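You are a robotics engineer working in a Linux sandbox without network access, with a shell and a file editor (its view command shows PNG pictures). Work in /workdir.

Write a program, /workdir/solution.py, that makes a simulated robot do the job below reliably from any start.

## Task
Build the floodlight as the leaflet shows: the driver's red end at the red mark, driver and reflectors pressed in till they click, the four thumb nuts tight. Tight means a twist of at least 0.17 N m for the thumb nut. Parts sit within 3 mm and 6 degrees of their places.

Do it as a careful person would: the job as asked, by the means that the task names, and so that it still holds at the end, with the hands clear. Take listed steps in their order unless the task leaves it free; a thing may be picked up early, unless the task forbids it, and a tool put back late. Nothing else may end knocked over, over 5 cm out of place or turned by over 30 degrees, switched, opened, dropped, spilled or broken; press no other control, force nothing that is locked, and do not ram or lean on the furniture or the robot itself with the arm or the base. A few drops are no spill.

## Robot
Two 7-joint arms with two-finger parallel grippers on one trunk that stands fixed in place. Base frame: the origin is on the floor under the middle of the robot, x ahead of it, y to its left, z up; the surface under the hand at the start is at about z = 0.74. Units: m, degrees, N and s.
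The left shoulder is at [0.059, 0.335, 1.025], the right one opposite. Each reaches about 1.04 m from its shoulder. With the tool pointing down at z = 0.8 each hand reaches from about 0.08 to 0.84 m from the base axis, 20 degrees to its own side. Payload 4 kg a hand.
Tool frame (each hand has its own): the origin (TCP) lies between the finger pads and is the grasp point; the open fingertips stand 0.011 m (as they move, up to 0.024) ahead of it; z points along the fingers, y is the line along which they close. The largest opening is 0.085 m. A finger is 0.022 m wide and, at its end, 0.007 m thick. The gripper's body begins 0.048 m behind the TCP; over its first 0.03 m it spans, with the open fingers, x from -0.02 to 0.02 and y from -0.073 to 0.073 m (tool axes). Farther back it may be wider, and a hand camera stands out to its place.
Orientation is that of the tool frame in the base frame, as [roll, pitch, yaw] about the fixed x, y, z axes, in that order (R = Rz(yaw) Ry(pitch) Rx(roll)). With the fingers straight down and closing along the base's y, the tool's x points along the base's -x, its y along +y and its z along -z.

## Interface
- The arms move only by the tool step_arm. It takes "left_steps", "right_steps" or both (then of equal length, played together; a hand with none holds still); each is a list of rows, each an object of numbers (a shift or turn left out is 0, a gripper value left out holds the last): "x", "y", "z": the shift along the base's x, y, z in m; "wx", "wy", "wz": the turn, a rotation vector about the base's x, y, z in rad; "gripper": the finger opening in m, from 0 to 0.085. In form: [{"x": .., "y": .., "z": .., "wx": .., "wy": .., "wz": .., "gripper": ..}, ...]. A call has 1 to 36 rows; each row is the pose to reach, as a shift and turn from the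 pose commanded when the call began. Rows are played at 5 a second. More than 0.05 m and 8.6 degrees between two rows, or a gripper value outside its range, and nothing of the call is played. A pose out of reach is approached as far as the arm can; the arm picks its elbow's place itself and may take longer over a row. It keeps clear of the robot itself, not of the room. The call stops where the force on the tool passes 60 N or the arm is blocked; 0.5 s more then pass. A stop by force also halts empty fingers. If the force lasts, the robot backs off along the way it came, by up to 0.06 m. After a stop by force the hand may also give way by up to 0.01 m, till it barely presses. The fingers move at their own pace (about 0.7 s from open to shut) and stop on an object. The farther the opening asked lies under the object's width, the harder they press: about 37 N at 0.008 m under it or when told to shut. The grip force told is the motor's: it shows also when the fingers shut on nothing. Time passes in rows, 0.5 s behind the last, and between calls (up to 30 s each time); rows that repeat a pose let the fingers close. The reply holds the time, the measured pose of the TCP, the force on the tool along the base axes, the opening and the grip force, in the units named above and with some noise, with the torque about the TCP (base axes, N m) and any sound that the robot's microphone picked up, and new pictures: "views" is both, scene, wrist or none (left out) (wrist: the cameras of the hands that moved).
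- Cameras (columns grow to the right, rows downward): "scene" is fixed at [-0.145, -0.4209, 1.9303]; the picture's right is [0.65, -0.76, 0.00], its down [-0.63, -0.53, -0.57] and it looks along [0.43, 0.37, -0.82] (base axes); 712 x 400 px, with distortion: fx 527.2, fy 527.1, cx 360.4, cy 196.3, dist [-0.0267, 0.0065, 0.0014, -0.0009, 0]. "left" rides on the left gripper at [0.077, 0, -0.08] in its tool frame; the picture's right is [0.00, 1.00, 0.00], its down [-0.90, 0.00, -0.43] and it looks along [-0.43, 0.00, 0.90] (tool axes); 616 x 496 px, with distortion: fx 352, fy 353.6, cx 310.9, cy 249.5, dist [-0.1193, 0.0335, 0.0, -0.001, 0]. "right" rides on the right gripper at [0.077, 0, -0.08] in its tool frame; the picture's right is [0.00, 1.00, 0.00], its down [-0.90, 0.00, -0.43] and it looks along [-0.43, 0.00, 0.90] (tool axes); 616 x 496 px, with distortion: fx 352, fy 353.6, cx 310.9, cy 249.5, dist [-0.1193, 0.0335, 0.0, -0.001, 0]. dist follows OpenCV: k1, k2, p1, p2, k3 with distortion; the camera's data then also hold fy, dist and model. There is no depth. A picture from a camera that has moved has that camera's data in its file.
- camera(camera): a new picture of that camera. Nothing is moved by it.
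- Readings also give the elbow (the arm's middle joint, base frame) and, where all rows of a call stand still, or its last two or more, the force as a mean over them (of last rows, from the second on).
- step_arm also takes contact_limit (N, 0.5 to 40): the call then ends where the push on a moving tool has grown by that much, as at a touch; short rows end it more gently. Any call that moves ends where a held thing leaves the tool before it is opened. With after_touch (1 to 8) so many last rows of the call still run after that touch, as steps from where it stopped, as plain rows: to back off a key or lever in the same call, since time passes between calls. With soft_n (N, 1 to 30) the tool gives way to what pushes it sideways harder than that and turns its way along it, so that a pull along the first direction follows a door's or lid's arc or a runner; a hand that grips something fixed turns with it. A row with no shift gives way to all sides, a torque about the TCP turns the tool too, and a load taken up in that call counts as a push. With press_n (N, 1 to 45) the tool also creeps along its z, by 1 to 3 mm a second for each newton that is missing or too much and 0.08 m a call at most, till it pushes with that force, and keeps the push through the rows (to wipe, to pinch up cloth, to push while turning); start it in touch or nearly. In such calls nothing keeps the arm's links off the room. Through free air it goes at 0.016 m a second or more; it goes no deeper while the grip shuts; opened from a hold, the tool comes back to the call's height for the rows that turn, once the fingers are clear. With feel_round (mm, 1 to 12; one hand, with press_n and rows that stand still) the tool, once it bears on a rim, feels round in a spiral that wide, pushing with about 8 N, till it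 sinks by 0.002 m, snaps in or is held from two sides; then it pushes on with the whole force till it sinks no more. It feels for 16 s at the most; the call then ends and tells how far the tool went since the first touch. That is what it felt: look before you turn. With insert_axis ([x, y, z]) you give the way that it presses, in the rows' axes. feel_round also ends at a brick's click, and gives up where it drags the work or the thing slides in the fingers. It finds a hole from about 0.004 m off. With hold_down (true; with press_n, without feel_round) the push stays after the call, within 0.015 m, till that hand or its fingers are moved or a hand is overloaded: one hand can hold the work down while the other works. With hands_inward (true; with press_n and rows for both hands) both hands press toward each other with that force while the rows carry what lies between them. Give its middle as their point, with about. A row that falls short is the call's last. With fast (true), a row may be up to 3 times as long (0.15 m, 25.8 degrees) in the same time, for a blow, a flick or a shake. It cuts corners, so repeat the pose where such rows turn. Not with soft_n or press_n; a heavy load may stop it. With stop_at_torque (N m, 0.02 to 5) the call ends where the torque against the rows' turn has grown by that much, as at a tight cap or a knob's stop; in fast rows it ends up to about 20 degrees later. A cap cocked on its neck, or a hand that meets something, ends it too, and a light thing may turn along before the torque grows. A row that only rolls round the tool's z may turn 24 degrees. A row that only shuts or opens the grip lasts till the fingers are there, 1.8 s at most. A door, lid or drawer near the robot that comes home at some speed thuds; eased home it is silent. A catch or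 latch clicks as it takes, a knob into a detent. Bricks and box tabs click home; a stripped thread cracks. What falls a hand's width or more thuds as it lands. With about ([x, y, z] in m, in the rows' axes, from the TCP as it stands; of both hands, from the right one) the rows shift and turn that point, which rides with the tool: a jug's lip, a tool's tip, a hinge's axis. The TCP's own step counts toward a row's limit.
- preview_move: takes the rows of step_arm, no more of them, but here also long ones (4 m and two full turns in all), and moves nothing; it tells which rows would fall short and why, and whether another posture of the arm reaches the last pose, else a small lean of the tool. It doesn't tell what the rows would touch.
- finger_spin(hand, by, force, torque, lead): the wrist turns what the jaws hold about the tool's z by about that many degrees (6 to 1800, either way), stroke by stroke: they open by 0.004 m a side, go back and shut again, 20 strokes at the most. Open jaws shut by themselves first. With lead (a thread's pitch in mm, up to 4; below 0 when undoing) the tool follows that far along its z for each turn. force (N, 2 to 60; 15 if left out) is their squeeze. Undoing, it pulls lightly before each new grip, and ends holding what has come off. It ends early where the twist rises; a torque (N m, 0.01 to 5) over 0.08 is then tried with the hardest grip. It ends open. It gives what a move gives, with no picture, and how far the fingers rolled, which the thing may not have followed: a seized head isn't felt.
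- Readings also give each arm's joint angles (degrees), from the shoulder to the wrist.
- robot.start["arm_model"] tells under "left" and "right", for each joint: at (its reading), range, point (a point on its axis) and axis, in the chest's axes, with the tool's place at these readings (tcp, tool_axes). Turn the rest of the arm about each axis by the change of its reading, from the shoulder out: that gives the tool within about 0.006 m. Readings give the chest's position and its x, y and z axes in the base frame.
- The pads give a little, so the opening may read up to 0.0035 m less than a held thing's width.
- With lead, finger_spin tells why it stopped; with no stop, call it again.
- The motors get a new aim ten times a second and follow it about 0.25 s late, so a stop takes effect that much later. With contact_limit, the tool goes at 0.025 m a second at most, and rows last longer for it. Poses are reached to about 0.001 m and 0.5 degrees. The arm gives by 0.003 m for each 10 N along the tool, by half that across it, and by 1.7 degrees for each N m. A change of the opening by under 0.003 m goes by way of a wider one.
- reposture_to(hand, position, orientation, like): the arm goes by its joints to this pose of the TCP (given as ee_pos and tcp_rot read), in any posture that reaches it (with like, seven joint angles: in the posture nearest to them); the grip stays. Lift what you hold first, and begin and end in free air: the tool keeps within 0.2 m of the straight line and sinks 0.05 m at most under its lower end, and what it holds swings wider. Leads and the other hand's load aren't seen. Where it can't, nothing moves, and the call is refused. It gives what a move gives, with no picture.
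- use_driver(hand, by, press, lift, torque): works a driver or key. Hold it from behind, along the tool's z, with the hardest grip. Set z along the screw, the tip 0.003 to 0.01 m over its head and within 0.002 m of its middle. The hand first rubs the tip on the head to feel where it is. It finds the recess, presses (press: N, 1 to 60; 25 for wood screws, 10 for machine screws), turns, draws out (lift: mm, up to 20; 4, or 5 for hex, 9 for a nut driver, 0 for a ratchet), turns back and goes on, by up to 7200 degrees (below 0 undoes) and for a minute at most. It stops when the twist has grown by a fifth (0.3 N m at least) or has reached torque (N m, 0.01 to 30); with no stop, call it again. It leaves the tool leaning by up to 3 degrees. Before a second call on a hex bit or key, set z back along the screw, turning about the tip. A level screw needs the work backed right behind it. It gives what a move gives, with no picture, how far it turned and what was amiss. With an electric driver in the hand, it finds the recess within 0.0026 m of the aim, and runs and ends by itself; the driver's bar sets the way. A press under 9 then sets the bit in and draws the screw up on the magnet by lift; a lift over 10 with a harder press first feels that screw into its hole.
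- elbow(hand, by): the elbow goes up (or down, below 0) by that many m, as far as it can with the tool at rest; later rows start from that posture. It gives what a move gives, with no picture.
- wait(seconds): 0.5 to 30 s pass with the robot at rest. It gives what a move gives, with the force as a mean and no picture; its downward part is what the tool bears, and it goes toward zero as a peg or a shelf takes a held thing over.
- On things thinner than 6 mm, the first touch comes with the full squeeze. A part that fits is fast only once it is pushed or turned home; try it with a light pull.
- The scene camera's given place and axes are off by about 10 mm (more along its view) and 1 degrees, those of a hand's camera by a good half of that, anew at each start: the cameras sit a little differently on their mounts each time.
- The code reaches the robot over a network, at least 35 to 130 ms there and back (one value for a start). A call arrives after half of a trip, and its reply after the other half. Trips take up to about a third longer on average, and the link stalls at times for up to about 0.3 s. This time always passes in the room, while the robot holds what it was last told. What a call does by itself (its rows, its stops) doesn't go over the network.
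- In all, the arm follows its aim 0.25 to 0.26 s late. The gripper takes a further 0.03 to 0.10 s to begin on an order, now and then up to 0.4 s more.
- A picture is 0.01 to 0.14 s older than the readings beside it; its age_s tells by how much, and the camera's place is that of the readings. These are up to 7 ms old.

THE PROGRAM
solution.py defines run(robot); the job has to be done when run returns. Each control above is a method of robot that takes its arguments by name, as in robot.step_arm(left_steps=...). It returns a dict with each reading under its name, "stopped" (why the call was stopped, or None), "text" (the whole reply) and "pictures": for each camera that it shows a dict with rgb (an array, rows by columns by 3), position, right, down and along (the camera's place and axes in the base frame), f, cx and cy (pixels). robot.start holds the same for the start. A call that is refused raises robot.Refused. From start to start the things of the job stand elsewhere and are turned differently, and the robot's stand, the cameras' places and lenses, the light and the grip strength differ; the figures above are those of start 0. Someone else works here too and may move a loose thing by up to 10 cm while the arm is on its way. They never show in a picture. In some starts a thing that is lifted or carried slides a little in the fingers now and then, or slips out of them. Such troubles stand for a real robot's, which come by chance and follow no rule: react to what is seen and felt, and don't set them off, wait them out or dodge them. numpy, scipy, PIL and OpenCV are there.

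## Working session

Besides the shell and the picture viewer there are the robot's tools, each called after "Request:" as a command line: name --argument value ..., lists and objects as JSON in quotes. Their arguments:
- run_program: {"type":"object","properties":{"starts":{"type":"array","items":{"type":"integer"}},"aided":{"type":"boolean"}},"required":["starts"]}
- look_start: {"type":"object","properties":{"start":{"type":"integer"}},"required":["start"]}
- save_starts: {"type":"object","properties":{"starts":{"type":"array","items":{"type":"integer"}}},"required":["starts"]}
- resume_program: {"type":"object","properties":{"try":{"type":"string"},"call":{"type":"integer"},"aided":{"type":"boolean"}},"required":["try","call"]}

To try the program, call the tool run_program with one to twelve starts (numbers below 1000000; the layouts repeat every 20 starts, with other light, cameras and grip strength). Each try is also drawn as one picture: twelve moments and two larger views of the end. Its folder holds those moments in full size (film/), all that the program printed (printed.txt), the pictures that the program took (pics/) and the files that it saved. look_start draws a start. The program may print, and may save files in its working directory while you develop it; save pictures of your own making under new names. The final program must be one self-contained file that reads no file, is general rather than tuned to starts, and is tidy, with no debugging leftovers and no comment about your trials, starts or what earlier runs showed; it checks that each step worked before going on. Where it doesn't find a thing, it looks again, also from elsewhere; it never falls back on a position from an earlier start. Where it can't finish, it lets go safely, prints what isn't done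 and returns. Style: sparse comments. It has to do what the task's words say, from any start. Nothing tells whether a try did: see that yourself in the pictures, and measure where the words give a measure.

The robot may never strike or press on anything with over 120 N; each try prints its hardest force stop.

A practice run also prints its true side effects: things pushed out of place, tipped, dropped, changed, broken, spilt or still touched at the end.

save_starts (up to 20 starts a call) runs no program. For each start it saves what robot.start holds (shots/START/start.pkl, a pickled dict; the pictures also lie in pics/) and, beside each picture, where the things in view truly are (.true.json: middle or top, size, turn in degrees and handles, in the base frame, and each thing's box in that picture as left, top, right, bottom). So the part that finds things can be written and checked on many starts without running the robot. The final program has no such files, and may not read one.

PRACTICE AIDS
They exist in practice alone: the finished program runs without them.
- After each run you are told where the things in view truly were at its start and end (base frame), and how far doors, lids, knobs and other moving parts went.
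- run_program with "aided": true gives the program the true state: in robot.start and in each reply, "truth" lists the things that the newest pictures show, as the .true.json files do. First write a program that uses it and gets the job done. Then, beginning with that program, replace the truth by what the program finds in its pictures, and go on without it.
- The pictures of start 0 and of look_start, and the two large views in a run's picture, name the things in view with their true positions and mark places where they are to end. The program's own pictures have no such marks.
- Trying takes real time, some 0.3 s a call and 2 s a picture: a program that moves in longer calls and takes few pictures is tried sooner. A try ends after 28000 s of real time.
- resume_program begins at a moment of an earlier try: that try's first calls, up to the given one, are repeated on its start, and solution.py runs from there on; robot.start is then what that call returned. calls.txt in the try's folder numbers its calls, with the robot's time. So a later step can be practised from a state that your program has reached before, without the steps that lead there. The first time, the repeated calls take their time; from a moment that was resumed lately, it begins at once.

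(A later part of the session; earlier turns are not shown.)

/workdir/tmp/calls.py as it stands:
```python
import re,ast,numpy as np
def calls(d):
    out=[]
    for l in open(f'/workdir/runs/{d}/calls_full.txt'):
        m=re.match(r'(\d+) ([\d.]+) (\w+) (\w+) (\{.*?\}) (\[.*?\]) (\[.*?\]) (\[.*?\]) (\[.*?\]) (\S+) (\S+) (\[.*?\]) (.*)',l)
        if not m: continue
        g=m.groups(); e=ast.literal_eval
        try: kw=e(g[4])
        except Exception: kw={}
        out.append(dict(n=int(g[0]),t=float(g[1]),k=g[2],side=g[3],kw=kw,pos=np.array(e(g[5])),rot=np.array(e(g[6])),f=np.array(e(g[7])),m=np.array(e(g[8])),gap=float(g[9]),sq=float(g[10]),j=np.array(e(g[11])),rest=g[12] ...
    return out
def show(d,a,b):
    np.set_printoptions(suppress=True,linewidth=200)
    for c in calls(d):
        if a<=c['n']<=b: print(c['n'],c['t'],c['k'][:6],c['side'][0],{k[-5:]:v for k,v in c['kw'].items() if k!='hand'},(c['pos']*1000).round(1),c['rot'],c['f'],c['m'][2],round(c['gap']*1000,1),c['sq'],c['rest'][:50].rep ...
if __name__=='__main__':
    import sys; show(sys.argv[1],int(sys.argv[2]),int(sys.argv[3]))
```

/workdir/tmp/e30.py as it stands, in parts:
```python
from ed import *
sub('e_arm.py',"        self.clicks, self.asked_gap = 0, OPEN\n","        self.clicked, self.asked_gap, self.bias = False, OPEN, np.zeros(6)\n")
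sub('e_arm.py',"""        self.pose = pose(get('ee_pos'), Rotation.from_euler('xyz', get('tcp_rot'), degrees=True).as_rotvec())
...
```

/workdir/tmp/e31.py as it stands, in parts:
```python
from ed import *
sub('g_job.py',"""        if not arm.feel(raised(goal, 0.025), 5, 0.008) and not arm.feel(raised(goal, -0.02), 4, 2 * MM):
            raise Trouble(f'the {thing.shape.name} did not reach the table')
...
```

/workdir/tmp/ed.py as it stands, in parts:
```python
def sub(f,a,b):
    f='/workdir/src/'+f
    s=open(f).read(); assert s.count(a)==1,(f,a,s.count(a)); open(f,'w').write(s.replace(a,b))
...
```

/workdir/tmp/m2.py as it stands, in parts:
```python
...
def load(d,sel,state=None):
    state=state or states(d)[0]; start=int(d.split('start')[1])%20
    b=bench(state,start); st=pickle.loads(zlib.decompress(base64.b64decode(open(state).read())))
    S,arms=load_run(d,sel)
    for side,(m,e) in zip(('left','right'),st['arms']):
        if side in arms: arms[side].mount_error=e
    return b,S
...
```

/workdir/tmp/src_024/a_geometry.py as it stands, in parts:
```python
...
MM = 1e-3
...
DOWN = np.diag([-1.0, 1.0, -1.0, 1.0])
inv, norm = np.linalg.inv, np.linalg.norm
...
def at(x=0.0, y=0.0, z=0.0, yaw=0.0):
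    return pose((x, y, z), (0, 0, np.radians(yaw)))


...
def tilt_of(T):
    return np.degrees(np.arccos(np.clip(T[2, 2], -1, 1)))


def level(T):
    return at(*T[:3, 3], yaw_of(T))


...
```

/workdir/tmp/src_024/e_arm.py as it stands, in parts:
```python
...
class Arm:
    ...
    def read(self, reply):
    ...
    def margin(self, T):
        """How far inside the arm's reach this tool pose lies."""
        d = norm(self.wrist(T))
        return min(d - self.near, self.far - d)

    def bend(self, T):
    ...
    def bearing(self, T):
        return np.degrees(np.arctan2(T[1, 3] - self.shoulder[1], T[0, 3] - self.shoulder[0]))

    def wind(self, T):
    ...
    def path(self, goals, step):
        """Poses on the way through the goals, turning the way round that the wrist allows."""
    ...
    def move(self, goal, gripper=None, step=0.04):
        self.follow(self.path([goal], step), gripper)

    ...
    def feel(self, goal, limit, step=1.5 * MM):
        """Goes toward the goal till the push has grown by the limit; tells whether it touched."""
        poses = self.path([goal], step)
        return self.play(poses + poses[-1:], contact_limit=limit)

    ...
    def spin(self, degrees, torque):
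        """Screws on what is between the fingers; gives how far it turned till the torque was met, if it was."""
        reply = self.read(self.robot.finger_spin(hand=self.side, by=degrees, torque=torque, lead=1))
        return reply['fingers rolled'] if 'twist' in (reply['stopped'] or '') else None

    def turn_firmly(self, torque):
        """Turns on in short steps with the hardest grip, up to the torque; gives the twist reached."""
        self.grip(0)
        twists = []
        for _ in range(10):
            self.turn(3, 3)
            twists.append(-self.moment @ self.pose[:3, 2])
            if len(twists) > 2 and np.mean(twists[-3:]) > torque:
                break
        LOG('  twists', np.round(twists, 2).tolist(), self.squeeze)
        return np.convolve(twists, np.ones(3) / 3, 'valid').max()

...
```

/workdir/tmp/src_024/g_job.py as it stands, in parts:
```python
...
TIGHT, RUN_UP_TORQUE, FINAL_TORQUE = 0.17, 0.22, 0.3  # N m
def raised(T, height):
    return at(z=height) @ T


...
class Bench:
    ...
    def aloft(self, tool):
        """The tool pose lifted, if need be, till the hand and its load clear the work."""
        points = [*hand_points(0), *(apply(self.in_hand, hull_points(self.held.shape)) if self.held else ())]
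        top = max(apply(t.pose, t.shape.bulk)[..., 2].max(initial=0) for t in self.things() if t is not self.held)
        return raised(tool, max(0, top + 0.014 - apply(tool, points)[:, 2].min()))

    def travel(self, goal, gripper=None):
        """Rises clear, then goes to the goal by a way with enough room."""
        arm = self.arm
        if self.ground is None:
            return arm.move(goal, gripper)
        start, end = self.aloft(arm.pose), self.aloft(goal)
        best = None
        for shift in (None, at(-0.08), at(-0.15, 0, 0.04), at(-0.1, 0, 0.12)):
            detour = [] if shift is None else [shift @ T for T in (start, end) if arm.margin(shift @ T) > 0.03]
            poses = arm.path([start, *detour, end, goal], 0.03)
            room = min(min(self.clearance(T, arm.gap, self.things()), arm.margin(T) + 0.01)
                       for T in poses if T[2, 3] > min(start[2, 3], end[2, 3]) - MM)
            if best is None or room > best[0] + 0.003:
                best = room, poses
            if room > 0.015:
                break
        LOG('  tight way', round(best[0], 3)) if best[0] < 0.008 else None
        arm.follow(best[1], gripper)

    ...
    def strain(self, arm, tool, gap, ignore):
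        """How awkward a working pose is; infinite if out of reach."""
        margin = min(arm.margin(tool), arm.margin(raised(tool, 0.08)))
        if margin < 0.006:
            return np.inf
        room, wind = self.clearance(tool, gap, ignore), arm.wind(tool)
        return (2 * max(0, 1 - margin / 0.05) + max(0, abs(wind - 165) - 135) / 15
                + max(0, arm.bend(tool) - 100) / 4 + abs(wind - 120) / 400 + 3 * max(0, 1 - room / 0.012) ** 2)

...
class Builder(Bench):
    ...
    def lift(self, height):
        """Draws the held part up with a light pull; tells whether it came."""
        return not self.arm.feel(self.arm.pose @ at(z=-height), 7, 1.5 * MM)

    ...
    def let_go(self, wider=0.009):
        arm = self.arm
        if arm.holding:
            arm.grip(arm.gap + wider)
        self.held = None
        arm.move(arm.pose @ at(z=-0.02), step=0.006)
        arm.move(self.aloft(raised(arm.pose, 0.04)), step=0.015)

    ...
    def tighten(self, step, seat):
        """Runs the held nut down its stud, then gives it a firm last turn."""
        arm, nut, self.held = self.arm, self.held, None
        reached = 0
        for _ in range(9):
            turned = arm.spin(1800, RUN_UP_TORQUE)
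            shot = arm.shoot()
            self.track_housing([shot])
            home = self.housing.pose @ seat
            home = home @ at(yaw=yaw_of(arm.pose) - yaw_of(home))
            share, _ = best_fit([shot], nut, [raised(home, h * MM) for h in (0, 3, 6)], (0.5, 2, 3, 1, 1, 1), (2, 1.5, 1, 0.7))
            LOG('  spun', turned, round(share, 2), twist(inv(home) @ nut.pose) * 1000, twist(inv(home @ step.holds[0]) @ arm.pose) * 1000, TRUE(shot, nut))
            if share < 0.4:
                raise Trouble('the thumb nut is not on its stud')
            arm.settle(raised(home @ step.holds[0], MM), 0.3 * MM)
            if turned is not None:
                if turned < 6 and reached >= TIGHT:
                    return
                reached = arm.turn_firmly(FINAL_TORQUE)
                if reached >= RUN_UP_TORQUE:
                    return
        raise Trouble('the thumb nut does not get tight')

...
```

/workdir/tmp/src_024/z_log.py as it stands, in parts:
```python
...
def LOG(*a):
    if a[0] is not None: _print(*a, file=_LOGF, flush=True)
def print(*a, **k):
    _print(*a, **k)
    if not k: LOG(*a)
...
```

```bash
cd /workdir; python3 tmp/calls.py 024_start59 486 530; grep finger_spin runs/024_start59/calls_full.txt | sed -n '2,5p' | cut -c1-700
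```

```text
486 986.1 step_a l {'steps': 3} [453.2 272.9 835.1] [179.7   0.2 -70.5] [ 0.2  0.3 -0.3] 0.0 24.7 21.9 
488 987.6 step_a l {'steps': 3} [453.2 272.9 835. ] [179.9  -0.2 -71. ] [0.6 0.4 0.2] 0.04 24.7 21.8 
489 988.9 step_a l {'steps': 3} [453.1 272.9 835. ] [179.9  -0.2 -71. ] [ 0.1  0.5 -0.1] 0.01 24.7 21.4 
490 990.2 step_a l {'steps': 3} [454.  273.7 834.9] [179.7   0.2 -70.5] [-0.3 -0.5 -0.3] 0.01 24.7 21.7 
491 991.4 step_a l {'steps': 3} [453.4 273.1 834.9] [179.7   0.2 -70.5] [-0.2  0.5  0. ] 0.0 24.7 21.8 
492 993.5 step_a l {'steps': 16, 'limit': 4} [453.8 272.9 830.1] [179.8   0.2 -71. ] [-0.2  0.7 -0.5] 0.03 24.7 21.4 stopped in row 7 (left hand): the force on the too
493 995.4 step_a l {'steps': 6, 'ess_n': 3} [453.8 272.9 830.1] [179.8   0.2 -71. ] [0.7 2.6 2. ] 0.02 24.7 21.4 
494 996.8 step_a l {'steps': 4, 'ess_n': 3} [453.  273.1 829.9] [ 179.7    0.  -100.7] [-0.5  0.6  4.4] 0.02 24.7 21.7 
495 998.7 step_a l {'steps': 6, 'ess_n': 1} [453.  273.1 829.9] [ 179.8    0.  -100.6] [ 0.4 -0.6  0.3] 0.0 24.7 22.1 
496 1001.1 step_a l {'steps': 22, 'limit': 4} [453.  273.1 829.9] [ 179.8   -0.1 -100.6] [0.3 0.3 0.2] -0.01 24.7 21.7 stopped in row 9 (left hand): the force on the too
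497 1062.7 finger l {'by': 1800, 'orque': 0.22, 'lead': 1} [452.9 274.3 828.1] [179.6  -0.7 129.3] [ 0.2 -0.7 -0.1] 0.0 37.9 0.1 None ['fingers rolled: 850.0', 'strokes: 6']
499 1064.2 step_a l {'steps': 3} [452.8 273.8 824.8] [-179.9   -0.2  129.3] [-0.1  0.1  0.2] 0.0 37.9 0.1 
500 1065.5 step_a l {'steps': 3} [453.6 274.7 824.9] [-179.9   -0.2  129.3] [-0.5 -0.5  0.4] 0.0 37.9 0.0 
501 1066.7 step_a l {'steps': 3} [452.8 273.8 825. ] [180.    0.3 129.3] [-0.2 -0.6  0.2] 0.02 37.9 0.0 
502 1138.0 finger l {'by': 1800, 'orque': 0.22, 'lead': 1} [452.9 274.4 823.3] [-179.4    0.1  129.2] [-0.2 -0.2 -0.2] -0.01 37.8 0.1 None ['fingers rolled: 900.0', 'strokes: 6']
504 1139.6 step_a l {'steps': 3} [453.5 274.8 825.6] [179.8  -0.1 129.2] [0.3 0.  0.2] 0.02 37.8 0.1 
505 1140.8 step_a l {'steps': 3} [453.5 274.9 824.7] [179.9   0.  129.3] [-0.7  0.2  0.8] 0.0 37.8 0.0 
506 1142.1 step_a l {'steps': 3} [452.7 274.1 824.7] [179.8  -0.1 129.3] [ 0.2 -0.3  0.4] 0.0 37.8 0.1 
507 1143.3 step_a l {'steps': 3} [452.5 275.3 825. ] [-179.7    0.   129.3] [0.  0.1 0.5] 0.01 37.8 0.1 
508 1144.6 step_a l {'steps': 3} [453.6 274.8 824.8] [-179.7    0.   129.3] [0.3 0.2 0.1] -0.03 37.8 0.0 
509 1184.0 finger l {'by': 1800, 'orque': 0.22, 'lead': 1} [453.4 274.5 824.6] [-179.9   -0.3  160.9] [-0.3 -0.9 -0.3] 0.01 37.8 0.1 the twist at the wrist rose to the torque asked fo
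511 1185.6 step_a l {'steps': 3} [453.4 274.5 824.6] [-179.9   -0.3  160.9] [0.8 0.1 0. ] 0.0 37.8 0.0 
512 1186.8 step_a l {'steps': 3} [453.3 274.5 824.7] [179.8   0.3 160.9] [-0.4  0.3 -0.7] 0.01 37.8 0.1 
513 1188.3 step_a l {'steps': 3} [453.3 274.5 824.7] [179.9   0.3 161. ] [-0.6 -0.7  0.5] 0.0 24.3 22.4 
514 1189.6 step_a l {'steps': 3} [453.4 274.5 824.7] [179.9   0.4 158.2] [ 0.1 -1.2  1.6] 0.19 24.3 22.0 
515 1191.0 step_a l {'steps': 3} [453.2 274.6 824.7] [179.9   0.  155.4] [-0.4 -0.2 -0.1] 0.22 24.8 22.1 
516 1193.1 step_a l {'steps': 3} [452.9 274.6 824.8] [-180.    -0.1  152.2] [-0.1 -0.4 -2.9] 0.1 24.8 21.9 
517 1194.3 step_a l {'steps': 3} [453.  274.6 825. ] [180.   -0.1 149.3] [-0.8 -1.3  0.7] 0.1 24.8 21.3 
518 1195.6 step_a l {'steps': 3} [453.  274.6 825.1] [-180.    -0.1  146.1] [ 0.2  0.7 -0.8] 0.13 24.8 21.6 
519 1196.8 step_a l {'steps': 3} [452.9 274.7 825.3] [-179.9    0.2  143.3] [-0.7 -0.4  0.2] 0.05 24.8 22.2 
520 1198.1 step_a l {'steps': 3} [453.  274.5 825.5] [-179.9    0.1  140.3] [-0.4 -0.3 -0.3] 0.08 24.8 21.6 
521 1199.4 step_a l {'steps': 3} [453.1 274.4 825.7] [-179.9    0.1  137. ] [ 0.7 -1.1 -2.3] 0.02 24.7 22.0 
522 1200.6 step_a l {'steps': 3} [453.  274.4 825.8] [-179.9    0.1  134.2] [ 0.9  0.2 -2. ] 0.13 24.7 22.0 
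523 1201.9 step_a l {'steps': 3} [453.  274.5 825.9] [-179.9    0.   131.5] [ 0.3 -0.2 -3. ] 0.19 24.1 21.9 
524 1238.7 finger l {'by': 1800, 'orque': 0.22, 'lead': 1} [452.6 274.6 826. ] [-179.8   -0.1  -52.1] [0.1 0.  0. ] 0.0 37.8 0.0 the twist at the wrist rose to the torque asked fo
526 1240.2 step_a l {'steps': 3} [452.7 274.7 824.7] [-179.8   -0.1  -52.1] [-0.5  0.   0.6] -0.01 37.8 0.0 
527 1241.8 step_a l {'steps': 3} [452.6 274.7 824.8] [-179.9   -0.1  -52. ] [-0.6  0.8  2.1] 0.03 24.4 22.1 
528 1243.1 step_a l {'steps': 3} [452.6 274.7 824.8] [-179.8   -0.1  -54.6] [-0.1 -0.1  0.4] 0.2 24.4 21.9 
529 1244.4 step_a l {'steps': 3} [452.6 274.6 824.8] [-179.9   -0.1  -57.8] [ 0.3 -0.4  0.1] 0.2 24.7 21.5 
530 1245.6 step_a l {'steps': 3} [452.6 274.7 824.7] [-179.8   -0.1  -60.5] [1.2 0.  0. ] 0.21 24.7 21.8 
502 1138.0 finger_spin left {'hand': 'left', 'by': 1800, 'torque': 0.22, 'lead': 1} [0.4529, 0.2744, 0.8233] [-179.4, 0.1, 129.2] [-0.2, -0.2, -0.2] [0.0, -0.01, -0.01] 0.0378 0.1 [-31.9, 49.1, -63.2, 111.9, 53.8, 55.7, 172.6] None ['fingers rolled: 900.0', 'strokes: 6']
509 1184.0 finger_spin left {'hand': 'left', 'by': 1800, 'torque': 0.22, 'lead': 1} [0.4534, 0.2745, 0.8246] [-179.9, -0.3, 160.9] [-0.3, -0.9, -0.3] [0.04, -0.01, 0.01] 0.0378 0.1 [-29.0, 45.2, -57.2, 111.9, 49.1, 51.9, 144.9] the twist at the wrist rose to the torque asked for ['fingers rolled: 320.0', 'strokes: 4', 'stopped: the twist at the wrist rose to the torque asked for']
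524 1238.7 finger_spin left {'hand': 'left', 'by': 1800, 'torque': 0.22, 'lead': 1} [0.4526, 0.2746, 0.826] [-179.8, -0.1, -52.1] [0.1, 0.0, 0.0] [0.02, 0.0, 0.0] 0.0378 0.0 [-4.7, 31.5, -17.5, 113.4, 15.2, 37.1, 29.6] the twist at the wrist rose to the torque asked for ['fingers rolled: 181.0', 'strokes: 4', 'stopped: the twist at the wrist rose to the torque asked for']
538 1281.7 finger_spin left {'hand': 'left', 'by': 1800, 'torque': 0.22, 'lead': 1} [0.4529, 0.2745, 0.8251] [-180.0, 0.1, -84.7] [0.3, 0.2, -0.2] [0.02, 0.01, -0.03] 0.0378 0.1 [-10.7, 33.3, -26.2, 113.0, 22.8, 38.8, 54.9] the twist at the wrist rose to the torque asked for ['fingers rolled: 153.0', 'strokes: 4', 'stopped: the twist at the wrist rose to the torque asked for']
```

```bash
cd /workdir; for f in runs/02[1234]_*/log.txt; do grep -h twists $f | awk '{print $NF}' | sort -n | head -1; done | sort -n | tr '\n' ' '; echo; for f in runs/01[0-9]_*/log.txt; do echo -n "$(echo $f | cut -c6-16):"; grep -h "  gap" $f | awk '{print $3}' | sort -n | tail -1 | tr '\n' ' '; done
cat > solution.py <<'E'
import numpy as np
def run(robot):
    H='left'; p0=np.array(robot.start[H+'_ee_pos'])
    def nut():
        o=robot.camera(camera=H)
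        T=[t for t in o['truth'] if t['name']=='thumb nut']
        t=min(T,key=lambda t:np.linalg.norm(np.array(t['centre'][:2])-p0[:2]))
        h=[t['yaw'] for t in o['truth'] if 'housing' in t['name']]
        return t['yaw'],h
    def arm(rows,**k): return robot.step_arm(**{H+'_steps':rows},**k)
    def turn(deg,rows,**k):
        o=arm([{'wz':-np.radians(deg)*(i+1)/rows} for i in range(rows)],**k)
        return o
    def trial(deg,rows,**k):
        o=arm([{'gripper':0}]*4); y0=o[H+'_tcp_rot'][2]
        o=turn(deg,rows,**k); went=(y0-o[H+'_tcp_rot'][2]+180)%360-180
        s=(deg,rows,k,'went',round(went,1),'m',o[H+'_moment'][2],'sq',o[H+'_gripper_force'],bool(o['stopped']))
        arm([{'gripper':0.036}]*3); n=int(abs(went)/8)+1; turn(-went,n)
        print(*s,nut())
    print(nut())
    for th in (0.15,0.18,0.21,0.24,0.27,0.3): trial(36,36,stop_at_torque=th)
    for th in (0.18,0.21,0.24,0.27,0.3,0.35): trial(36,9,stop_at_torque=th)
    for th in (0.21,0.24,0.27,0.3,0.35,0.4): trial(72,3,stop_at_torque=th)
    for i in range(3): trial(72,3)
E
```

```text
20.0 21.4 21.9 22.4 23.4 23.4 23.4 23.7 24.5 24.9 25.9 26.3 26.8 28.3 28.6 28.6 30.2 30.8 32.4 32.5 34.1 34.6 35.4 35.5 37.8 38.4 40.0 40.8 41.4 41.5 41.6 41.7 42.4 42.5 43.7 44.4 
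012_start1/:31.3 013_start1/:31.7 013_start4/:40.9 013_start9/:35.3 014_start4/:015_start4/:016_start4/:017_start10:23.6 017_start11:27.6 017_start12:43.4 017_start13:38.9 017_start14:30.9 017_start15:31.0 017_start2/:37.0 017_start3/:19.9 017_start5/:40.2 017_start6/:29.2 017_start7/:26.8 017_start8/:30.3 018_start16:45.4 018_start17:35.2 018_start18:41.2 018_start19:34.2 018_start20:27.4 018_start21:28.4 019_start21:28.2 
```

Request:
resume_program --try "024_start59" --call 512 --aided true

```text
start 59: the program ran to its end; ended at 1364 s after 106 calls; force stops 0; side effects: none; picture: runs/025_start59/film.png
truly, at the start (base frame, m): floodlight housing middle [0.387, 0.201, 0.772], turned 19.0 degrees; led module middle [0.455, 0.021, 0.759], turned -93.0 degrees; led module middle [0.451, -0.051, 0.759], turned -93.0 degrees; led module middle [0.448, -0.123, 0.759], turned -93.0 degrees; seal frame middle [0.325, 0.508, 0.76], turned -89.0 degrees; glazed cover middle [0.54, 0.589, 0.775], turned -18.0 degrees; led driver middle [0.526, -0.076, 0.758], turned -104.0 degrees; reflector cup middle [0.388, -0.117, 0.755], turned -176.0 degrees; reflector cup middle [0.294, -0.248, 0.749], turned -41.0 degrees; reflector cup middle [0.277, -0.017, 0.755], turned -89.0 degrees; thumb nut middle [0.354, 0.016, 0.754], turned 58.0 degrees; thumb nut middle [0.388, -0.055, 0.754], turned -42.0 degrees; thumb nut middle [0.302, -0.071, 0.754], turned 87.0 degrees; thumb nut middle [0.271, -0.119, 0.754], turned -72.0 degrees; address label middle [0.545, -0.345, 0.815], turned -90.0 degrees; floodlight parts board middle [0.411, -0.049, 0.747], turned -93.0 degrees
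truly, at the end (base frame, m): floodlight housing middle [0.384, 0.201, 0.772], turned 20.0 degrees; led module middle [0.35, 0.15, 0.763], turned -160.0 degrees; led module middle [0.397, 0.167, 0.763], turned -160.0 degrees; led module middle [0.443, 0.184, 0.763], turned 20.0 degrees; seal frame middle [0.389, 0.188, 0.788], turned -160.0 degrees; glazed cover middle [0.389, 0.188, 0.811], turned -160.0 degrees; led driver middle [0.376, 0.222, 0.77], turned 20.0 degrees; reflector cup middle [0.397, 0.167, 0.776], turned 137.0 degrees; reflector cup middle [0.35, 0.15, 0.776], turned -74.0 degrees; reflector cup middle [0.443, 0.184, 0.776], turned -143.0 degrees; thumb nut middle [0.354, 0.016, 0.754], turned 58.0 degrees; thumb nut middle [0.388, -0.055, 0.754], turned -42.0 degrees; thumb nut middle [0.449, 0.275, 0.805], turned 141.0 degrees; thumb nut middle [0.271, -0.119, 0.754], turned -72.0 degrees; floodlight cover board middle [0.401, 0.509, 0.749], turned -89.0 degrees; floodlight leaflet middle [0.756, 0.192, 0.873], turned -88.0 degrees
(149.0, [19.0])
36 36 {'stop_at_torque': 0.15} went 0.1 m -0.02 sq 22.0 True (148.0, [19.0])
36 36 {'stop_at_torque': 0.18} went 33.1 m 0.02 sq 21.9 True (146.0, [19.0])
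36 36 {'stop_at_torque': 0.21} went 0.8 m -0.18 sq 21.6 True (146.0, [19.0])
36 36 {'stop_at_torque': 0.24} went 35.5 m 0.22 sq 22.1 False (144.0, [19.0])
36 36 {'stop_at_torque': 0.27} went 4.4 m 0.04 sq 21.9 True (144.0, [19.0])
36 36 {'stop_at_torque': 0.3} went 35.6 m 0.09 sq 21.8 False (142.0, [19.0])
36 9 {'stop_at_torque': 0.18} went 3.2 m -0.13 sq 22.2 True (142.0, [19.0])
36 9 {'stop_at_torque': 0.21} went 4.0 m -0.12 sq 21.8 True (142.0, [19.0])
36 9 {'stop_at_torque': 0.24} went 5.3 m -0.06 sq 21.7 True (142.0, [19.0])
36 9 {'stop_at_torque': 0.27} went 5.0 m -0.17 sq 21.5 True (142.0, [19.0])
36 9 {'stop_at_torque': 0.3} went 35.5 m 0.15 sq 21.8 False (142.0, [19.0])
36 9 {'stop_at_torque': 0.35} went 35.4 m 0.17 sq 21.5 False (141.0, [19.0])
72 3 {'stop_at_torque': 0.21} went 4.8 m 0.05 sq 21.9 True (141.0, [19.0])
72 3 {'stop_at_torque': 0.24} went 7.8 m -0.02 sq 21.7 True (141.0, [19.0])
72 3 {'stop_at_torque': 0.27} went 57.1 m -0.01 sq 21.9 False (141.0, [19.0])
72 3 {'stop_at_torque': 0.3} went 36.6 m 0.0 sq 21.5 True (141.0, [19.0])
72 3 {'stop_at_torque': 0.35} went 56.9 m 0.01 sq 21.9 False (141.0, [19.0])
72 3 {'stop_at_torque': 0.4} went 57.3 m 0.03 sq 21.9 False (141.0, [20.0])
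72 3 {} went 57.1 m -0.06 sq 21.9 False (141.0, [20.0])
72 3 {} went 57.3 m -0.05 sq 21.9 False (141.0, [20.0])
72 3 {} went 57.9 m -0.03 sq 21.4 False (141.0, [20.0])
```

```bash
cd /workdir; cat > solution.py <<'E'
import numpy as np
def run(robot):
    H='left'; p0=np.array(robot.start[H+'_ee_pos'])
    def nut():
        o=robot.camera(camera=H)
        T=[t for t in o['truth'] if t['name']=='thumb nut']
        t=min(T,key=lambda t:np.linalg.norm(np.array(t['centre'][:2])-p0[:2]))
        return t['yaw']
    def arm(rows,**k): return robot.step_arm(**{H+'_steps':rows},**k)
    def turn(deg,rows,**k):
        return arm([{'wz':-np.radians(deg)*(i+1)/rows} for i in range(rows)],**k)
    print(nut())
    arm([{'gripper':0}]*4)
    for i in range(16):
        arm([{'gripper':0}]*4); o=turn(-30,30); y=nut(); print('back',y,o[H+'_moment'][2])
        arm([{'gripper':0.036}]*3); turn(30,4)
        if (y-149)%360>45: break
    arm([{'gripper':0}]*4)
    for i in range(36):
        o=turn(2.5,1); print(o[H+'_tcp_rot'][2],nut(),o[H+'_moment'][2],round(o[H+'_finger_gap']*1000,1))
E
```

```text
(no output)
```

Request:
resume_program --try "024_start59" --call 512 --aided true

```text
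start 59: the program ran to its end; ended at 1250 s after 85 calls; force stops 0; side effects: fl nut is still touched; picture: runs/026_start59/film.png
truly, at the start (base frame, m): floodlight housing middle [0.387, 0.201, 0.772], turned 19.0 degrees; led module middle [0.455, 0.021, 0.759], turned -93.0 degrees; led module middle [0.451, -0.051, 0.759], turned -93.0 degrees; led module middle [0.448, -0.123, 0.759], turned -93.0 degrees; seal frame middle [0.325, 0.508, 0.76], turned -89.0 degrees; glazed cover middle [0.54, 0.589, 0.775], turned -18.0 degrees; led driver middle [0.526, -0.076, 0.758], turned -104.0 degrees; reflector cup middle [0.388, -0.117, 0.755], turned -176.0 degrees; reflector cup middle [0.294, -0.248, 0.749], turned -41.0 degrees; reflector cup middle [0.277, -0.017, 0.755], turned -89.0 degrees; thumb nut middle [0.354, 0.016, 0.754], turned 58.0 degrees; thumb nut middle [0.388, -0.055, 0.754], turned -42.0 degrees; thumb nut middle [0.302, -0.071, 0.754], turned 87.0 degrees; thumb nut middle [0.271, -0.119, 0.754], turned -72.0 degrees; address label middle [0.545, -0.345, 0.815], turned -90.0 degrees; floodlight parts board middle [0.411, -0.049, 0.747], turned -93.0 degrees
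truly, at the end (base frame, m): floodlight housing middle [0.375, 0.195, 0.772], turned 20.0 degrees; led module middle [0.34, 0.144, 0.763], turned -160.0 degrees; led module middle [0.388, 0.16, 0.763], turned -160.0 degrees; led module middle [0.434, 0.177, 0.763], turned 19.0 degrees; seal frame middle [0.38, 0.182, 0.788], turned -160.0 degrees; glazed cover middle [0.38, 0.181, 0.811], turned -161.0 degrees; led driver middle [0.367, 0.215, 0.77], turned 20.0 degrees; reflector cup middle [0.388, 0.16, 0.776], turned 136.0 degrees; reflector cup middle [0.34, 0.144, 0.776], turned -74.0 degrees; reflector cup middle [0.434, 0.177, 0.776], turned -143.0 degrees; thumb nut middle [0.354, 0.016, 0.754], turned 58.0 degrees; thumb nut middle [0.388, -0.055, 0.754], turned -42.0 degrees; thumb nut middle [0.44, 0.268, 0.805], turned 150.0 degrees; thumb nut middle [0.271, -0.119, 0.754], turned -72.0 degrees; floodlight cover board middle [0.401, 0.509, 0.749], turned -89.0 degrees; floodlight leaflet middle [0.756, 0.192, 0.873], turned -88.0 degrees
149.0
back 174.0 -0.08
back -156.0 0.03
158.6 -158.0 0.0 24.2
155.9 -161.0 -0.01 24.2
153.6 -163.0 0.02 24.2
151.2 -165.0 0.07 24.2
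148.3 -168.0 0.05 24.2
146.0 -170.0 0.05 24.2
143.4 -173.0 0.11 24.2
141.0 -175.0 0.03 24.2
138.3 -178.0 0.01 24.2
136.1 180.0 0.05 24.2
133.7 178.0 -0.04 24.0
131.1 175.0 0.07 24.0
128.6 173.0 0.06 24.0
126.1 171.0 0.08 24.0
123.7 168.0 0.11 24.0
121.2 166.0 0.12 24.0
118.8 164.0 0.1 24.0
116.3 162.0 0.15 24.0
113.9 160.0 0.14 24.0
111.3 158.0 0.22 24.7
109.1 156.0 0.18 24.7
106.5 154.0 0.19 24.7
103.9 152.0 0.24 24.7
102.5 152.0 0.23 24.7
102.0 151.0 0.25 24.7
101.5 151.0 0.25 24.7
101.3 151.0 0.16 24.7
100.8 151.0 0.19 24.5
100.1 151.0 0.1 24.5
100.0 151.0 0.12 24.5
99.3 151.0 0.15 24.5
99.1 151.0 0.13 24.5
98.5 151.0 0.16 24.5
98.2 150.0 0.15 24.5
97.6 150.0 0.12 24.5
97.5 150.0 0.09 24.5
```

```bash
cd /workdir; sed -n '/^32[0-9] /p;/^33[0-3] /p' runs/024_start55/calls_full.txt | cut -c1-900; cat src/f_bench.py; python3 - <<'E'
import pickle
s=pickle.load(open('/workdir/shots/0/start.pkl','rb')); print(s['arm_model']['left'])
E
```

```text
321 929.6 step_arm left {'left_steps': 27, 'contact_limit': 5} [0.3416, 0.0901, 0.7688] [179.8, 39.9, -2.0] [0.1, 0.1, 0.5] [-0.01, 0.0, 0.0] 0.0485 0.0 [35.0, 56.8, 13.9, 87.1, -25.9, 77.9, -6.4] None []
322 930.8 step_arm left {'left_steps': 3} [0.3417, 0.0914, 0.7679] [179.8, 39.9, -1.5] [0.4, -0.7, -0.5] [-0.01, -0.03, -0.02] 0.0485 0.0 [34.8, 56.8, 14.0, 87.4, -26.1, 77.6, -6.4] None []
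323 932.0 step_arm left {'left_steps': 3} [0.3422, 0.0911, 0.768] [179.8, 39.9, -2.0] [0.1, 0.4, 0.0] [0.0, 0.0, 0.01] 0.0485 0.1 [34.9, 56.9, 13.9, 87.1, -25.8, 77.8, -6.3] None []
324 933.5 step_arm left {'left_steps': 3} [0.3422, 0.0909, 0.7682] [179.8, 39.9, -2.0] [0.0, -1.6, 1.5] [-0.02, -0.02, 0.01] 0.0402 38.6 [34.9, 56.9, 13.9, 87.1, -25.8, 77.8, -6.4] None []
325 938.4 step_arm left {'left_steps': 21, 'contact_limit': 7} [0.355, 0.0898, 0.7828] [179.8, 39.8, -2.0] [0.4, 0.3, -1.1] [-0.02, 0.03, 0.02] 0.0402 38.8 [34.4, 56.3, 14.2, 84.4, -25.1, 80.9, -7.2] None []
326 945.6 step_arm left {'left_steps': 20} [0.3316, 0.0903, 0.8421] [179.9, -49.9, 18.6] [0.1, -0.4, -0.4] [0.02, 0.0, 0.0] 0.0402 38.7 [94.1, 39.8, 17.3, 131.7, 67.9, 41.9, -162.9] None []
327 948.6 step_arm left {'left_steps': 12, 'contact_limit': 5} [0.3313, 0.0911, 0.7932] [179.9, -50.1, 18.6] [0.1, 0.0, -0.9] [-0.04, 0.0, 0.01] 0.0402 39.0 [92.3, 48.6, 14.6, 131.5, 75.6, 39.6, -175.5] None []
328 950.4 step_arm left {'left_steps': 36, 'contact_limit': 4} [0.3309, 0.0905, 0.7909] [179.8, -50.1, 19.2] [-0.1, -0.9, -1.6] [0.0, 0.04, 0.01] 0.0402 38.6 [93.1, 49.2, 15.7, 130.9, 74.4, 38.8, -174.9] None ["left hand out of reach, approached as far as the arm can: row 6 (row 6: the arm would meet the robot's body; short by 0.004 m and 0.0 degrees)"]
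329 952.0 wait right {'seconds': 1} [0.322, -0.5948, 1.0596] [-179.7, -0.1, 75.1] [-0.1, -0.5, -0.2] [0.03, 0.04, 0.0] 0.0563 0.2 [-50.3, 9.5, -5.7, 93.5, 1.0, 77.3, 119.5] None []
330 957.4 step_arm left {'left_steps': 24, 'contact_limit': 7} [0.312, 0.0841, 0.8067] [179.8, -50.1, 19.2] [-0.1, -0.3, -1.6] [0.01, 0.01, 0.01] 0.0402 38.9 [93.5, 45.9, 11.5, 130.3, 69.1, 43.5, -171.1] None []
331 959.9 step_arm left {'left_steps': 30} [0.2425, 0.0846, 0.9252] [179.9, -50.1, 19.2] [0.9, -0.9, -1.3] [0.0, 0.06, -0.02] 0.0402 38.9 [100.2, 25.7, 3.9, 127.3, 48.4, 64.1, -152.2] None ["left hand out of reach, approached as far as the arm can: row 8 (row 8: the arm would meet the robot's body; short by 0.009 m and 0.0 degrees)"]
332 961.4 wait right {'seconds': 1} [0.322, -0.5949, 1.0596] [-179.7, -0.1, 75.1] [0.1, 0.0, 0.3] [-0.01, 0.0, -0.01] 0.0563 0.1 [-50.3, 9.5, -5.7, 93.5, 1.0, 77.3, 119.5] None []
333 966.1 step_arm left {'left_steps': 24, 'contact_limit': 7} [0.2372, 0.0825, 0.9303] [179.8, -50.1, 19.2] [-0.2, -0.3, -0.5] [0.01, 0.02, 0.03] 0.0402 38.6 [59.2, 38.3, -55.3, 125.2, 58.9, 91.6, -171.8] None ["left hand out of reach, approached as far as the arm can: row 10 (row 10: the arm would meet the robot's body; short by 0.003 m and 0.0 degrees)"]
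# ---------------------------------------------------------------- the bench

def hand_points(gap):
    """Points on the outside of the hand, in the tool frame."""
    g, tip = gap / MM / 2, fingertip(gap) / MM
    profile = (g - 3, tip), (g, tip), (g + 3.5, tip), (g + 7, tip), (g + 10.5, tip - 8), (g + 14, tip - 16), (g + 20, tip - 38)
    half = [(x, y, z) for x in (-11, -5.5, 0, 5.5, 11) for y, z in profile]
    half += [(20, 70, tip - 62), (-20, 70, tip - 62), (102, 15, -85), (80, 15, -72), (80, 45, -140),
             (-60, 20, -80), (-55, 20, -120), (-40, 15, -180), (-40, 25, -250), (40, 25, -250)]
    return np.array([(x, s * y, z) for x, y, z in half for s in (-1, 1)]) * MM


class Ground:
    """A map of the bench: its boards, its free places, and what stands there besides the job's things."""

    CORNER, CELL, SIZE, STOREY = np.array([0.1, -0.9]), 0.004, (225, 450), 0.02
    CELLS = np.dstack([*(np.indices(SIZE) * CELL + CORNER[:, None, None]), np.full(SIZE, TABLE)])

    def __init__(self, shots, large_things):
        self.boards = find_boards(shots, large_things)
        self.to_board = np.min([beside(board, self.CELLS) for board in self.boards] + [np.ones(self.SIZE)], 0)
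        green = np.any([valid & coloured(plan, 'green') for plan, valid in self.plans(shots, 0)], 0)
        labels, _ = ndimage.label(ndimage.binary_opening(green, iterations=2))
        green = (labels > 0) & (np.bincount(labels.ravel())[labels] > 400)
        corners = cv2.convexHull(np.int32(np.argwhere(green.T)))
        self.top = cv2.fillConvexPoly(np.zeros(self.SIZE, np.uint8), corners, 1) > 0
        known = np.any([beside(t, self.CELLS) < 0.015 + 0.025 * (t.shape.name == HOUSING.name) for t in large_things], 0)
        strange = ndimage.binary_opening(self.top & ~green & ~known & (self.to_board > 0.008), np.ones((13, 13)))
        labels, _ = ndimage.label(strange)
        # A wide strange thing is the leaflet, which leans back from its front edge; the others count as 0.1 m high.
        wide = np.bincount(labels.ravel())[labels] * self.CELL ** 2 > 0.06
        heights = np.where(wide, np.minimum(2.2 * self.CELL * np.cumsum(strange, 0), 0.28), 0.1) * strange
        self.to_strange = np.array([self.distances(heights > z) for z in np.arange(16) * self.STOREY])
        self.room = np.minimum(self.distances(strange | ~self.top) - 0.035, abs(self.to_board + 0.002) - 0.002)
        self.oddments = []

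    def distances(self, mask):
        """How far each cell is from the mask; below 0 inside it."""
        spread = ndimage.distance_transform_edt
        return (spread(~mask) - spread(mask)) * self.CELL if mask.any() else np.ones(self.SIZE)

    def plans(self, shots, height):
        return (shot.plan(self.CORNER, self.CELL, self.SIZE, TABLE + height) for shot in shots)

    def under(self, points):
        return tuple(np.clip(((points[..., :2] - self.CORNER) / self.CELL).round().astype(int), 0, np.array(self.SIZE) - 1).T)

    def note_oddments(self, shots, things):
        """Notes the small patches that are neither bench, board nor one of the things."""
        votes = np.zeros(self.SIZE)
        for plan, valid in self.plans(shots, 0.016):
            bare = coloured(plan, 'green') | coloured(plan, 'wood') & ~coloured(plan, 'tawny') & (self.to_board < 0.015)
            votes += valid * np.where(bare, -3, 2)
        odd = (votes > 0) & np.all([distance_to(t, self.CELLS) > 0.006 for t in things], 0)
        odd &= ndimage.binary_erosion(self.top, iterations=2) & (self.to_strange[0] > 0.015)
        labels, count = ndimage.label(ndimage.binary_opening(odd, np.ones((2, 2))))
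        self.oddments = [self.CELLS[patch].mean(0) + (0, 0, 0.003) for patch in (labels == k + 1 for k in range(count))
                         if 5 < patch.sum() < 300]

    def free_spots(self, radius, things):
        spots = self.CELLS[::4, ::4][self.room[::4, ::4] > radius + 0.012]
        gaps = [beside(t, spots) for t in things] + [norm(spots - odd, axis=1) for odd in self.oddments]
        return spots[np.min(gaps, 0) > radius + 0.025]

    def clearance(self, points):
        height = points[:, 2] - TABLE
        storeys = np.clip(height // self.STOREY, 0, len(self.to_strange) - 1).astype(int)
        tall = self.to_strange[(storeys, *self.under(points))] - 0.008
        rims = [np.maximum(abs(beside(board, points) + 0.002) - 0.002, 3 * (height - 0.010)) for board in self.boards]
        return np.min([tall, *rims])


def distance_to(thing, points):
    """How far the points are from the thing, taken as solid down to the table."""
    local, shape = apply(inv(thing.pose), points), thing.shape
    if thing.overturned:
        return (abs(local - shape.size * (0, 0, 0.5)) - shape.size / 2).max(-1)
    if not shape.turns:
        return np.maximum(norm(local[..., :2], axis=-1) - shape.radius, local[..., 2] - shape.size[2])
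    boxes, local = np.vstack([shape.boxes, shape.bulk]), local[..., None, :]
    return np.maximum((boxes[:, 0] - local)[..., :2].max(-1), (local - boxes[:, 1]).max(-1)).min(-1)


def beside(thing, points):
    """How far the points are from the thing's outline, seen from above."""
    return (abs(apply(inv(level(thing.pose)), points)[..., :2]) - thing.shape.size[:2] / 2).max(-1)


def joined(whole, part, seat):
    """The whole's shape with the part built in at its seat."""
    edges = part.edges.copy()
    edges[:, :3], edges[:, 3:6] = apply(seat, edges[:, :3]), edges[:, 3:6] @ seat[:3, :3].T
    shape = copy.copy(whole)
    covered = blocked(np.array([0, 0, 10.0]), apply(inv(seat), whole.edges[:, :3]), part.boxes + np.outer((-1, 1), (MM, MM, 0)))
    shape.edges = np.vstack([whole.edges[~covered], edges])
    shape.boxes = np.vstack([whole.boxes, part.boxes + seat[:3, 3]])
    shape.bulk = np.vstack([whole.bulk, part.bulk + seat[:3, 3]])
    if part is COVER:
        shape.paint = [(colour, apply(seat, points)) for colour, points in part.paint]
    return shape


{'at': [-10.03, 19.65, -49.15, 83.89, 14.84, 83.18, 140.78], 'range': [[-175.0, 175.0], [-126.0, 126.0], [-175.0, 175.0], [2.0, 145.0], [-175.0, 175.0], [-117.0, 117.0], [-175.0, 175.0]], 'point': [[0.06, 0.33, -0.1284], [0.0591, 0.3353, 0.0], [0.1276, 0.3539, 0.1981], [0.1936, 0.3613, 0.3979], [0.3502, 0.2256, 0.3748], [0.4316, 0.159, 0.3622], [0.4315, 0.1588, 0.1948]], 'axis': [[0.0, 0.0, -1.0], [-0.1742, 0.9847, 0.0], [0.3312, 0.0586, 0.9417], [0.5875, 0.7682, -0.2544], [0.7694, -0.6276, -0.1185], [0.6321, 0.7749, -0.0001], [0.0001, -0.0002, -1.0]], 'slides': [False, False, False, False, False, False, False], 'tcp': [0.4315, 0.1588, 0.0527], 'tool_axes': [[-1.0, -0.0004, -0.0001], [-0.0004, 1.0, -0.0002],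 [0.0001, -0.0002, -1.0]]}
```

View /workdir/runs/024_start55/film.png

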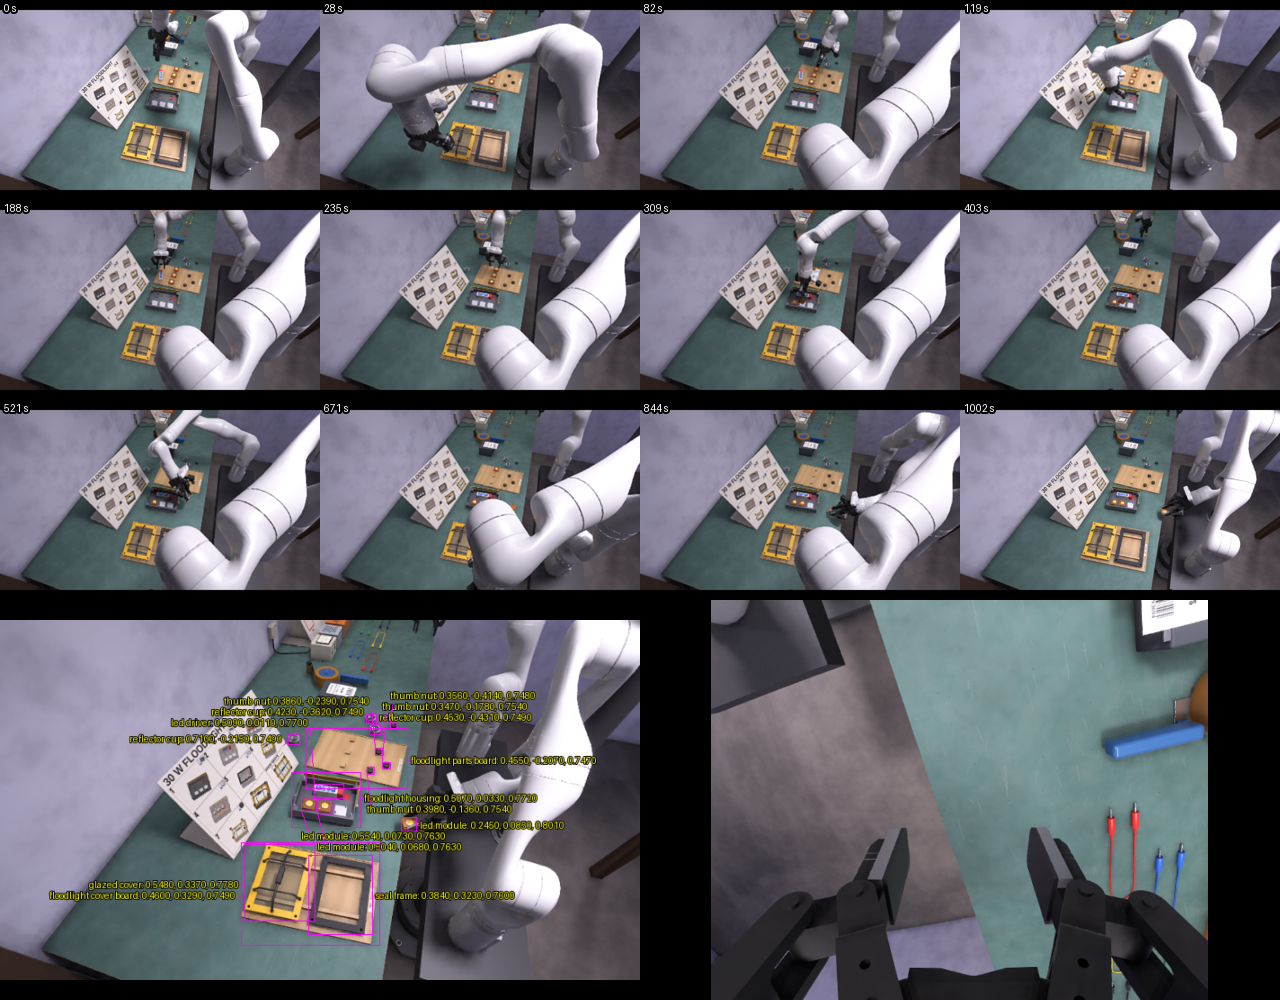

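```bash
cd /workdir/tmp; cat > e32.py <<'E'
from ed import *
sub('e_arm.py','''        """How far inside the arm's reach this tool pose lies."""
        d = norm(self.wrist(T))
        return min(d - self.near, self.far - d)
''','''        """How far inside the arm's reach, and in front of the trunk, this tool pose lies."""
        wrist = self.wrist(T)
        return min(norm(wrist) - self.near, self.far - norm(wrist), wrist[0] - 0.1)
''')
sub('e_arm.py',"""        return np.degrees(np.arctan2(T[1, 3] - self.shoulder[1], T[0, 3] - self.shoulder[0]))
""","""        x, y, _ = self.wrist(T)
        return np.degrees(np.arctan2(y, x))
""")
sub('e_arm.py','''gives how far it turned till the torque was met, if it was."""
        reply = self.read(self.robot.finger_spin(hand=self.side, by=degrees, torque=torque, lead=1))
        return reply['fingers rolled'] if 'twist' in (reply['stopped'] or '') else None
''','''tells whether the torque was met."""
        reply = self.read(self.robot.finger_spin(hand=self.side, by=degrees, torque=torque, lead=1))
        return 'twist' in (reply['stopped'] or '')
''')
sub('e_arm.py',"np.convolve(twists, np.ones(3) / 3, 'valid').max()","np.convolve(twists, (0.5, 0.5), 'valid').max()")
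sub('g_job.py',"""        reached = 0
        for _ in range(9):
            turned = arm.spin(1800, RUN_UP_TORQUE)
""","""        for spins in range(10):
            snug = arm.spin(1800, RUN_UP_TORQUE)
""")
sub('g_job.py',"LOG('  spun', turned,","LOG('  spun', snug,")
sub('g_job.py',"""            if turned is not None:
                if turned < 6 and reached >= TIGHT:
                    return
                reached = arm.turn_firmly(FINAL_TORQUE)
                if reached >= RUN_UP_TORQUE:
                    return
""","""            if (snug or spins > 2) and arm.turn_firmly(FINAL_TORQUE) > TIGHT + 0.01:
                return
""")
sub('g_job.py',"""        best = None
        for shift in (None, at(-0.08), at(-0.15, 0, 0.04), at(-0.1, 0, 0.12)):
            detour = [] if shift is None else [shift @ T for T in (start, end) if arm.margin(shift @ T) > 0.03]
            poses = arm.path([start, *detour, end, goal], 0.03)
""","""        first, last = (self.aloft(level(T) @ DOWN) if tilt_of(T @ DOWN) > 25 else T for T in (start, end))
        best = None
        for shift in (None, at(-0.08), at(-0.15, 0, 0.04), at(-0.1, 0, 0.12)):
            detour = [] if shift is None else [shift @ T for T in (first, last) if arm.margin(shift @ T) > 0.03]
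            poses = arm.path([start, first, *detour, last, end, goal], 0.03)
""")
sub('g_job.py',"""        return (2 * max(0, 1 - margin / 0.05) + max(0, abs(wind - 165) - 135) / 15
""","""        return (2 * max(0, 1 - margin / 0.05) + max(0, abs(wind - 165) + tilt_of(tool @ DOWN) / 2 - 135) / 15
""")
sub('g_job.py',"return not self.arm.feel(self.arm.pose @ at(z=-height), 7, 1.5 * MM)","return not self.arm.feel(raised(self.arm.pose, height), 7, 1.5 * MM)")
sub('g_job.py',"arm.move(arm.pose @ at(z=-0.02), step=0.006)","arm.move(raised(arm.pose, 0.02), step=0.006)")
E
python3 e32.py; cd ..; ls runs/024_start55/ | grep state; python3 - <<'E'
import sys,glob; sys.path.insert(0,'/workdir/tmp')
from calls import *
from scipy.spatial.transform import Rotation as R
W=[]
for d in sorted(glob.glob('/workdir/runs/02[234]_*')):
    d=d.split('/')[-1]
    for c in calls(d):
        z=R.from_euler('xyz',c['rot'],degrees=True).as_matrix()[:,2]; w=c['pos']-.3095*z
        if w[0]<.2: W.append((d,c['n'],c['side'][0],w.round(2),round(np.degrees(np.arccos(-z[2])))))
print(len(W))
for w in W[::max(1,len(W)//25)]: print(*w)
E
```

```text
state116.txt
state185.txt
state211.txt
state260.txt
state289.txt
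state315.txt
state54.txt
state84.txt
50
022_start33 626 l [ 0.05 -0.11  1.04] 40
022_start33 629 l [ 0.07 -0.12  1.01] 40
022_start33 631 l [ 0.06 -0.11  1.02] 40
022_start35 546 r [ 0.18 -0.13  1.18] 15
022_start48 552 l [ 0.2  -0.11  1.07] 10
022_start48 554 l [ 0.2  -0.11  1.07] 10
022_start48 556 l [ 0.2  -0.11  1.09] 9
024_start55 215 r [0.16 0.07 1.06] 32
024_start55 218 r [0.18 0.06 1.03] 32
024_start55 220 r [ 0.14 -0.06  1.08] 41
024_start55 222 r [ 0.13 -0.06  1.09] 40
024_start55 224 r [ 0.13 -0.06  1.28] 41
024_start55 291 r [0.12 0.15 1.03] 40
024_start55 294 r [0.14 0.14 1.  ] 40
024_start55 296 r [0.14 0.14 1.01] 40
024_start55 298 r [0.07 0.1  1.04] 50
024_start55 300 r [0.06 0.1  0.97] 50
024_start55 302 r [0.05 0.1  0.98] 50
024_start55 326 l [0.11 0.02 1.04] 50
024_start55 328 l [0.11 0.01 0.99] 50
024_start55 331 l [0.02 0.01 1.12] 50
024_start55 335 l [0.01 0.   1.13] 50
024_start55 339 l [0.01 0.   1.13] 50
024_start55 343 l [0.01 0.   1.13] 50
024_start55 345 l [0.01 0.   1.04] 50
```

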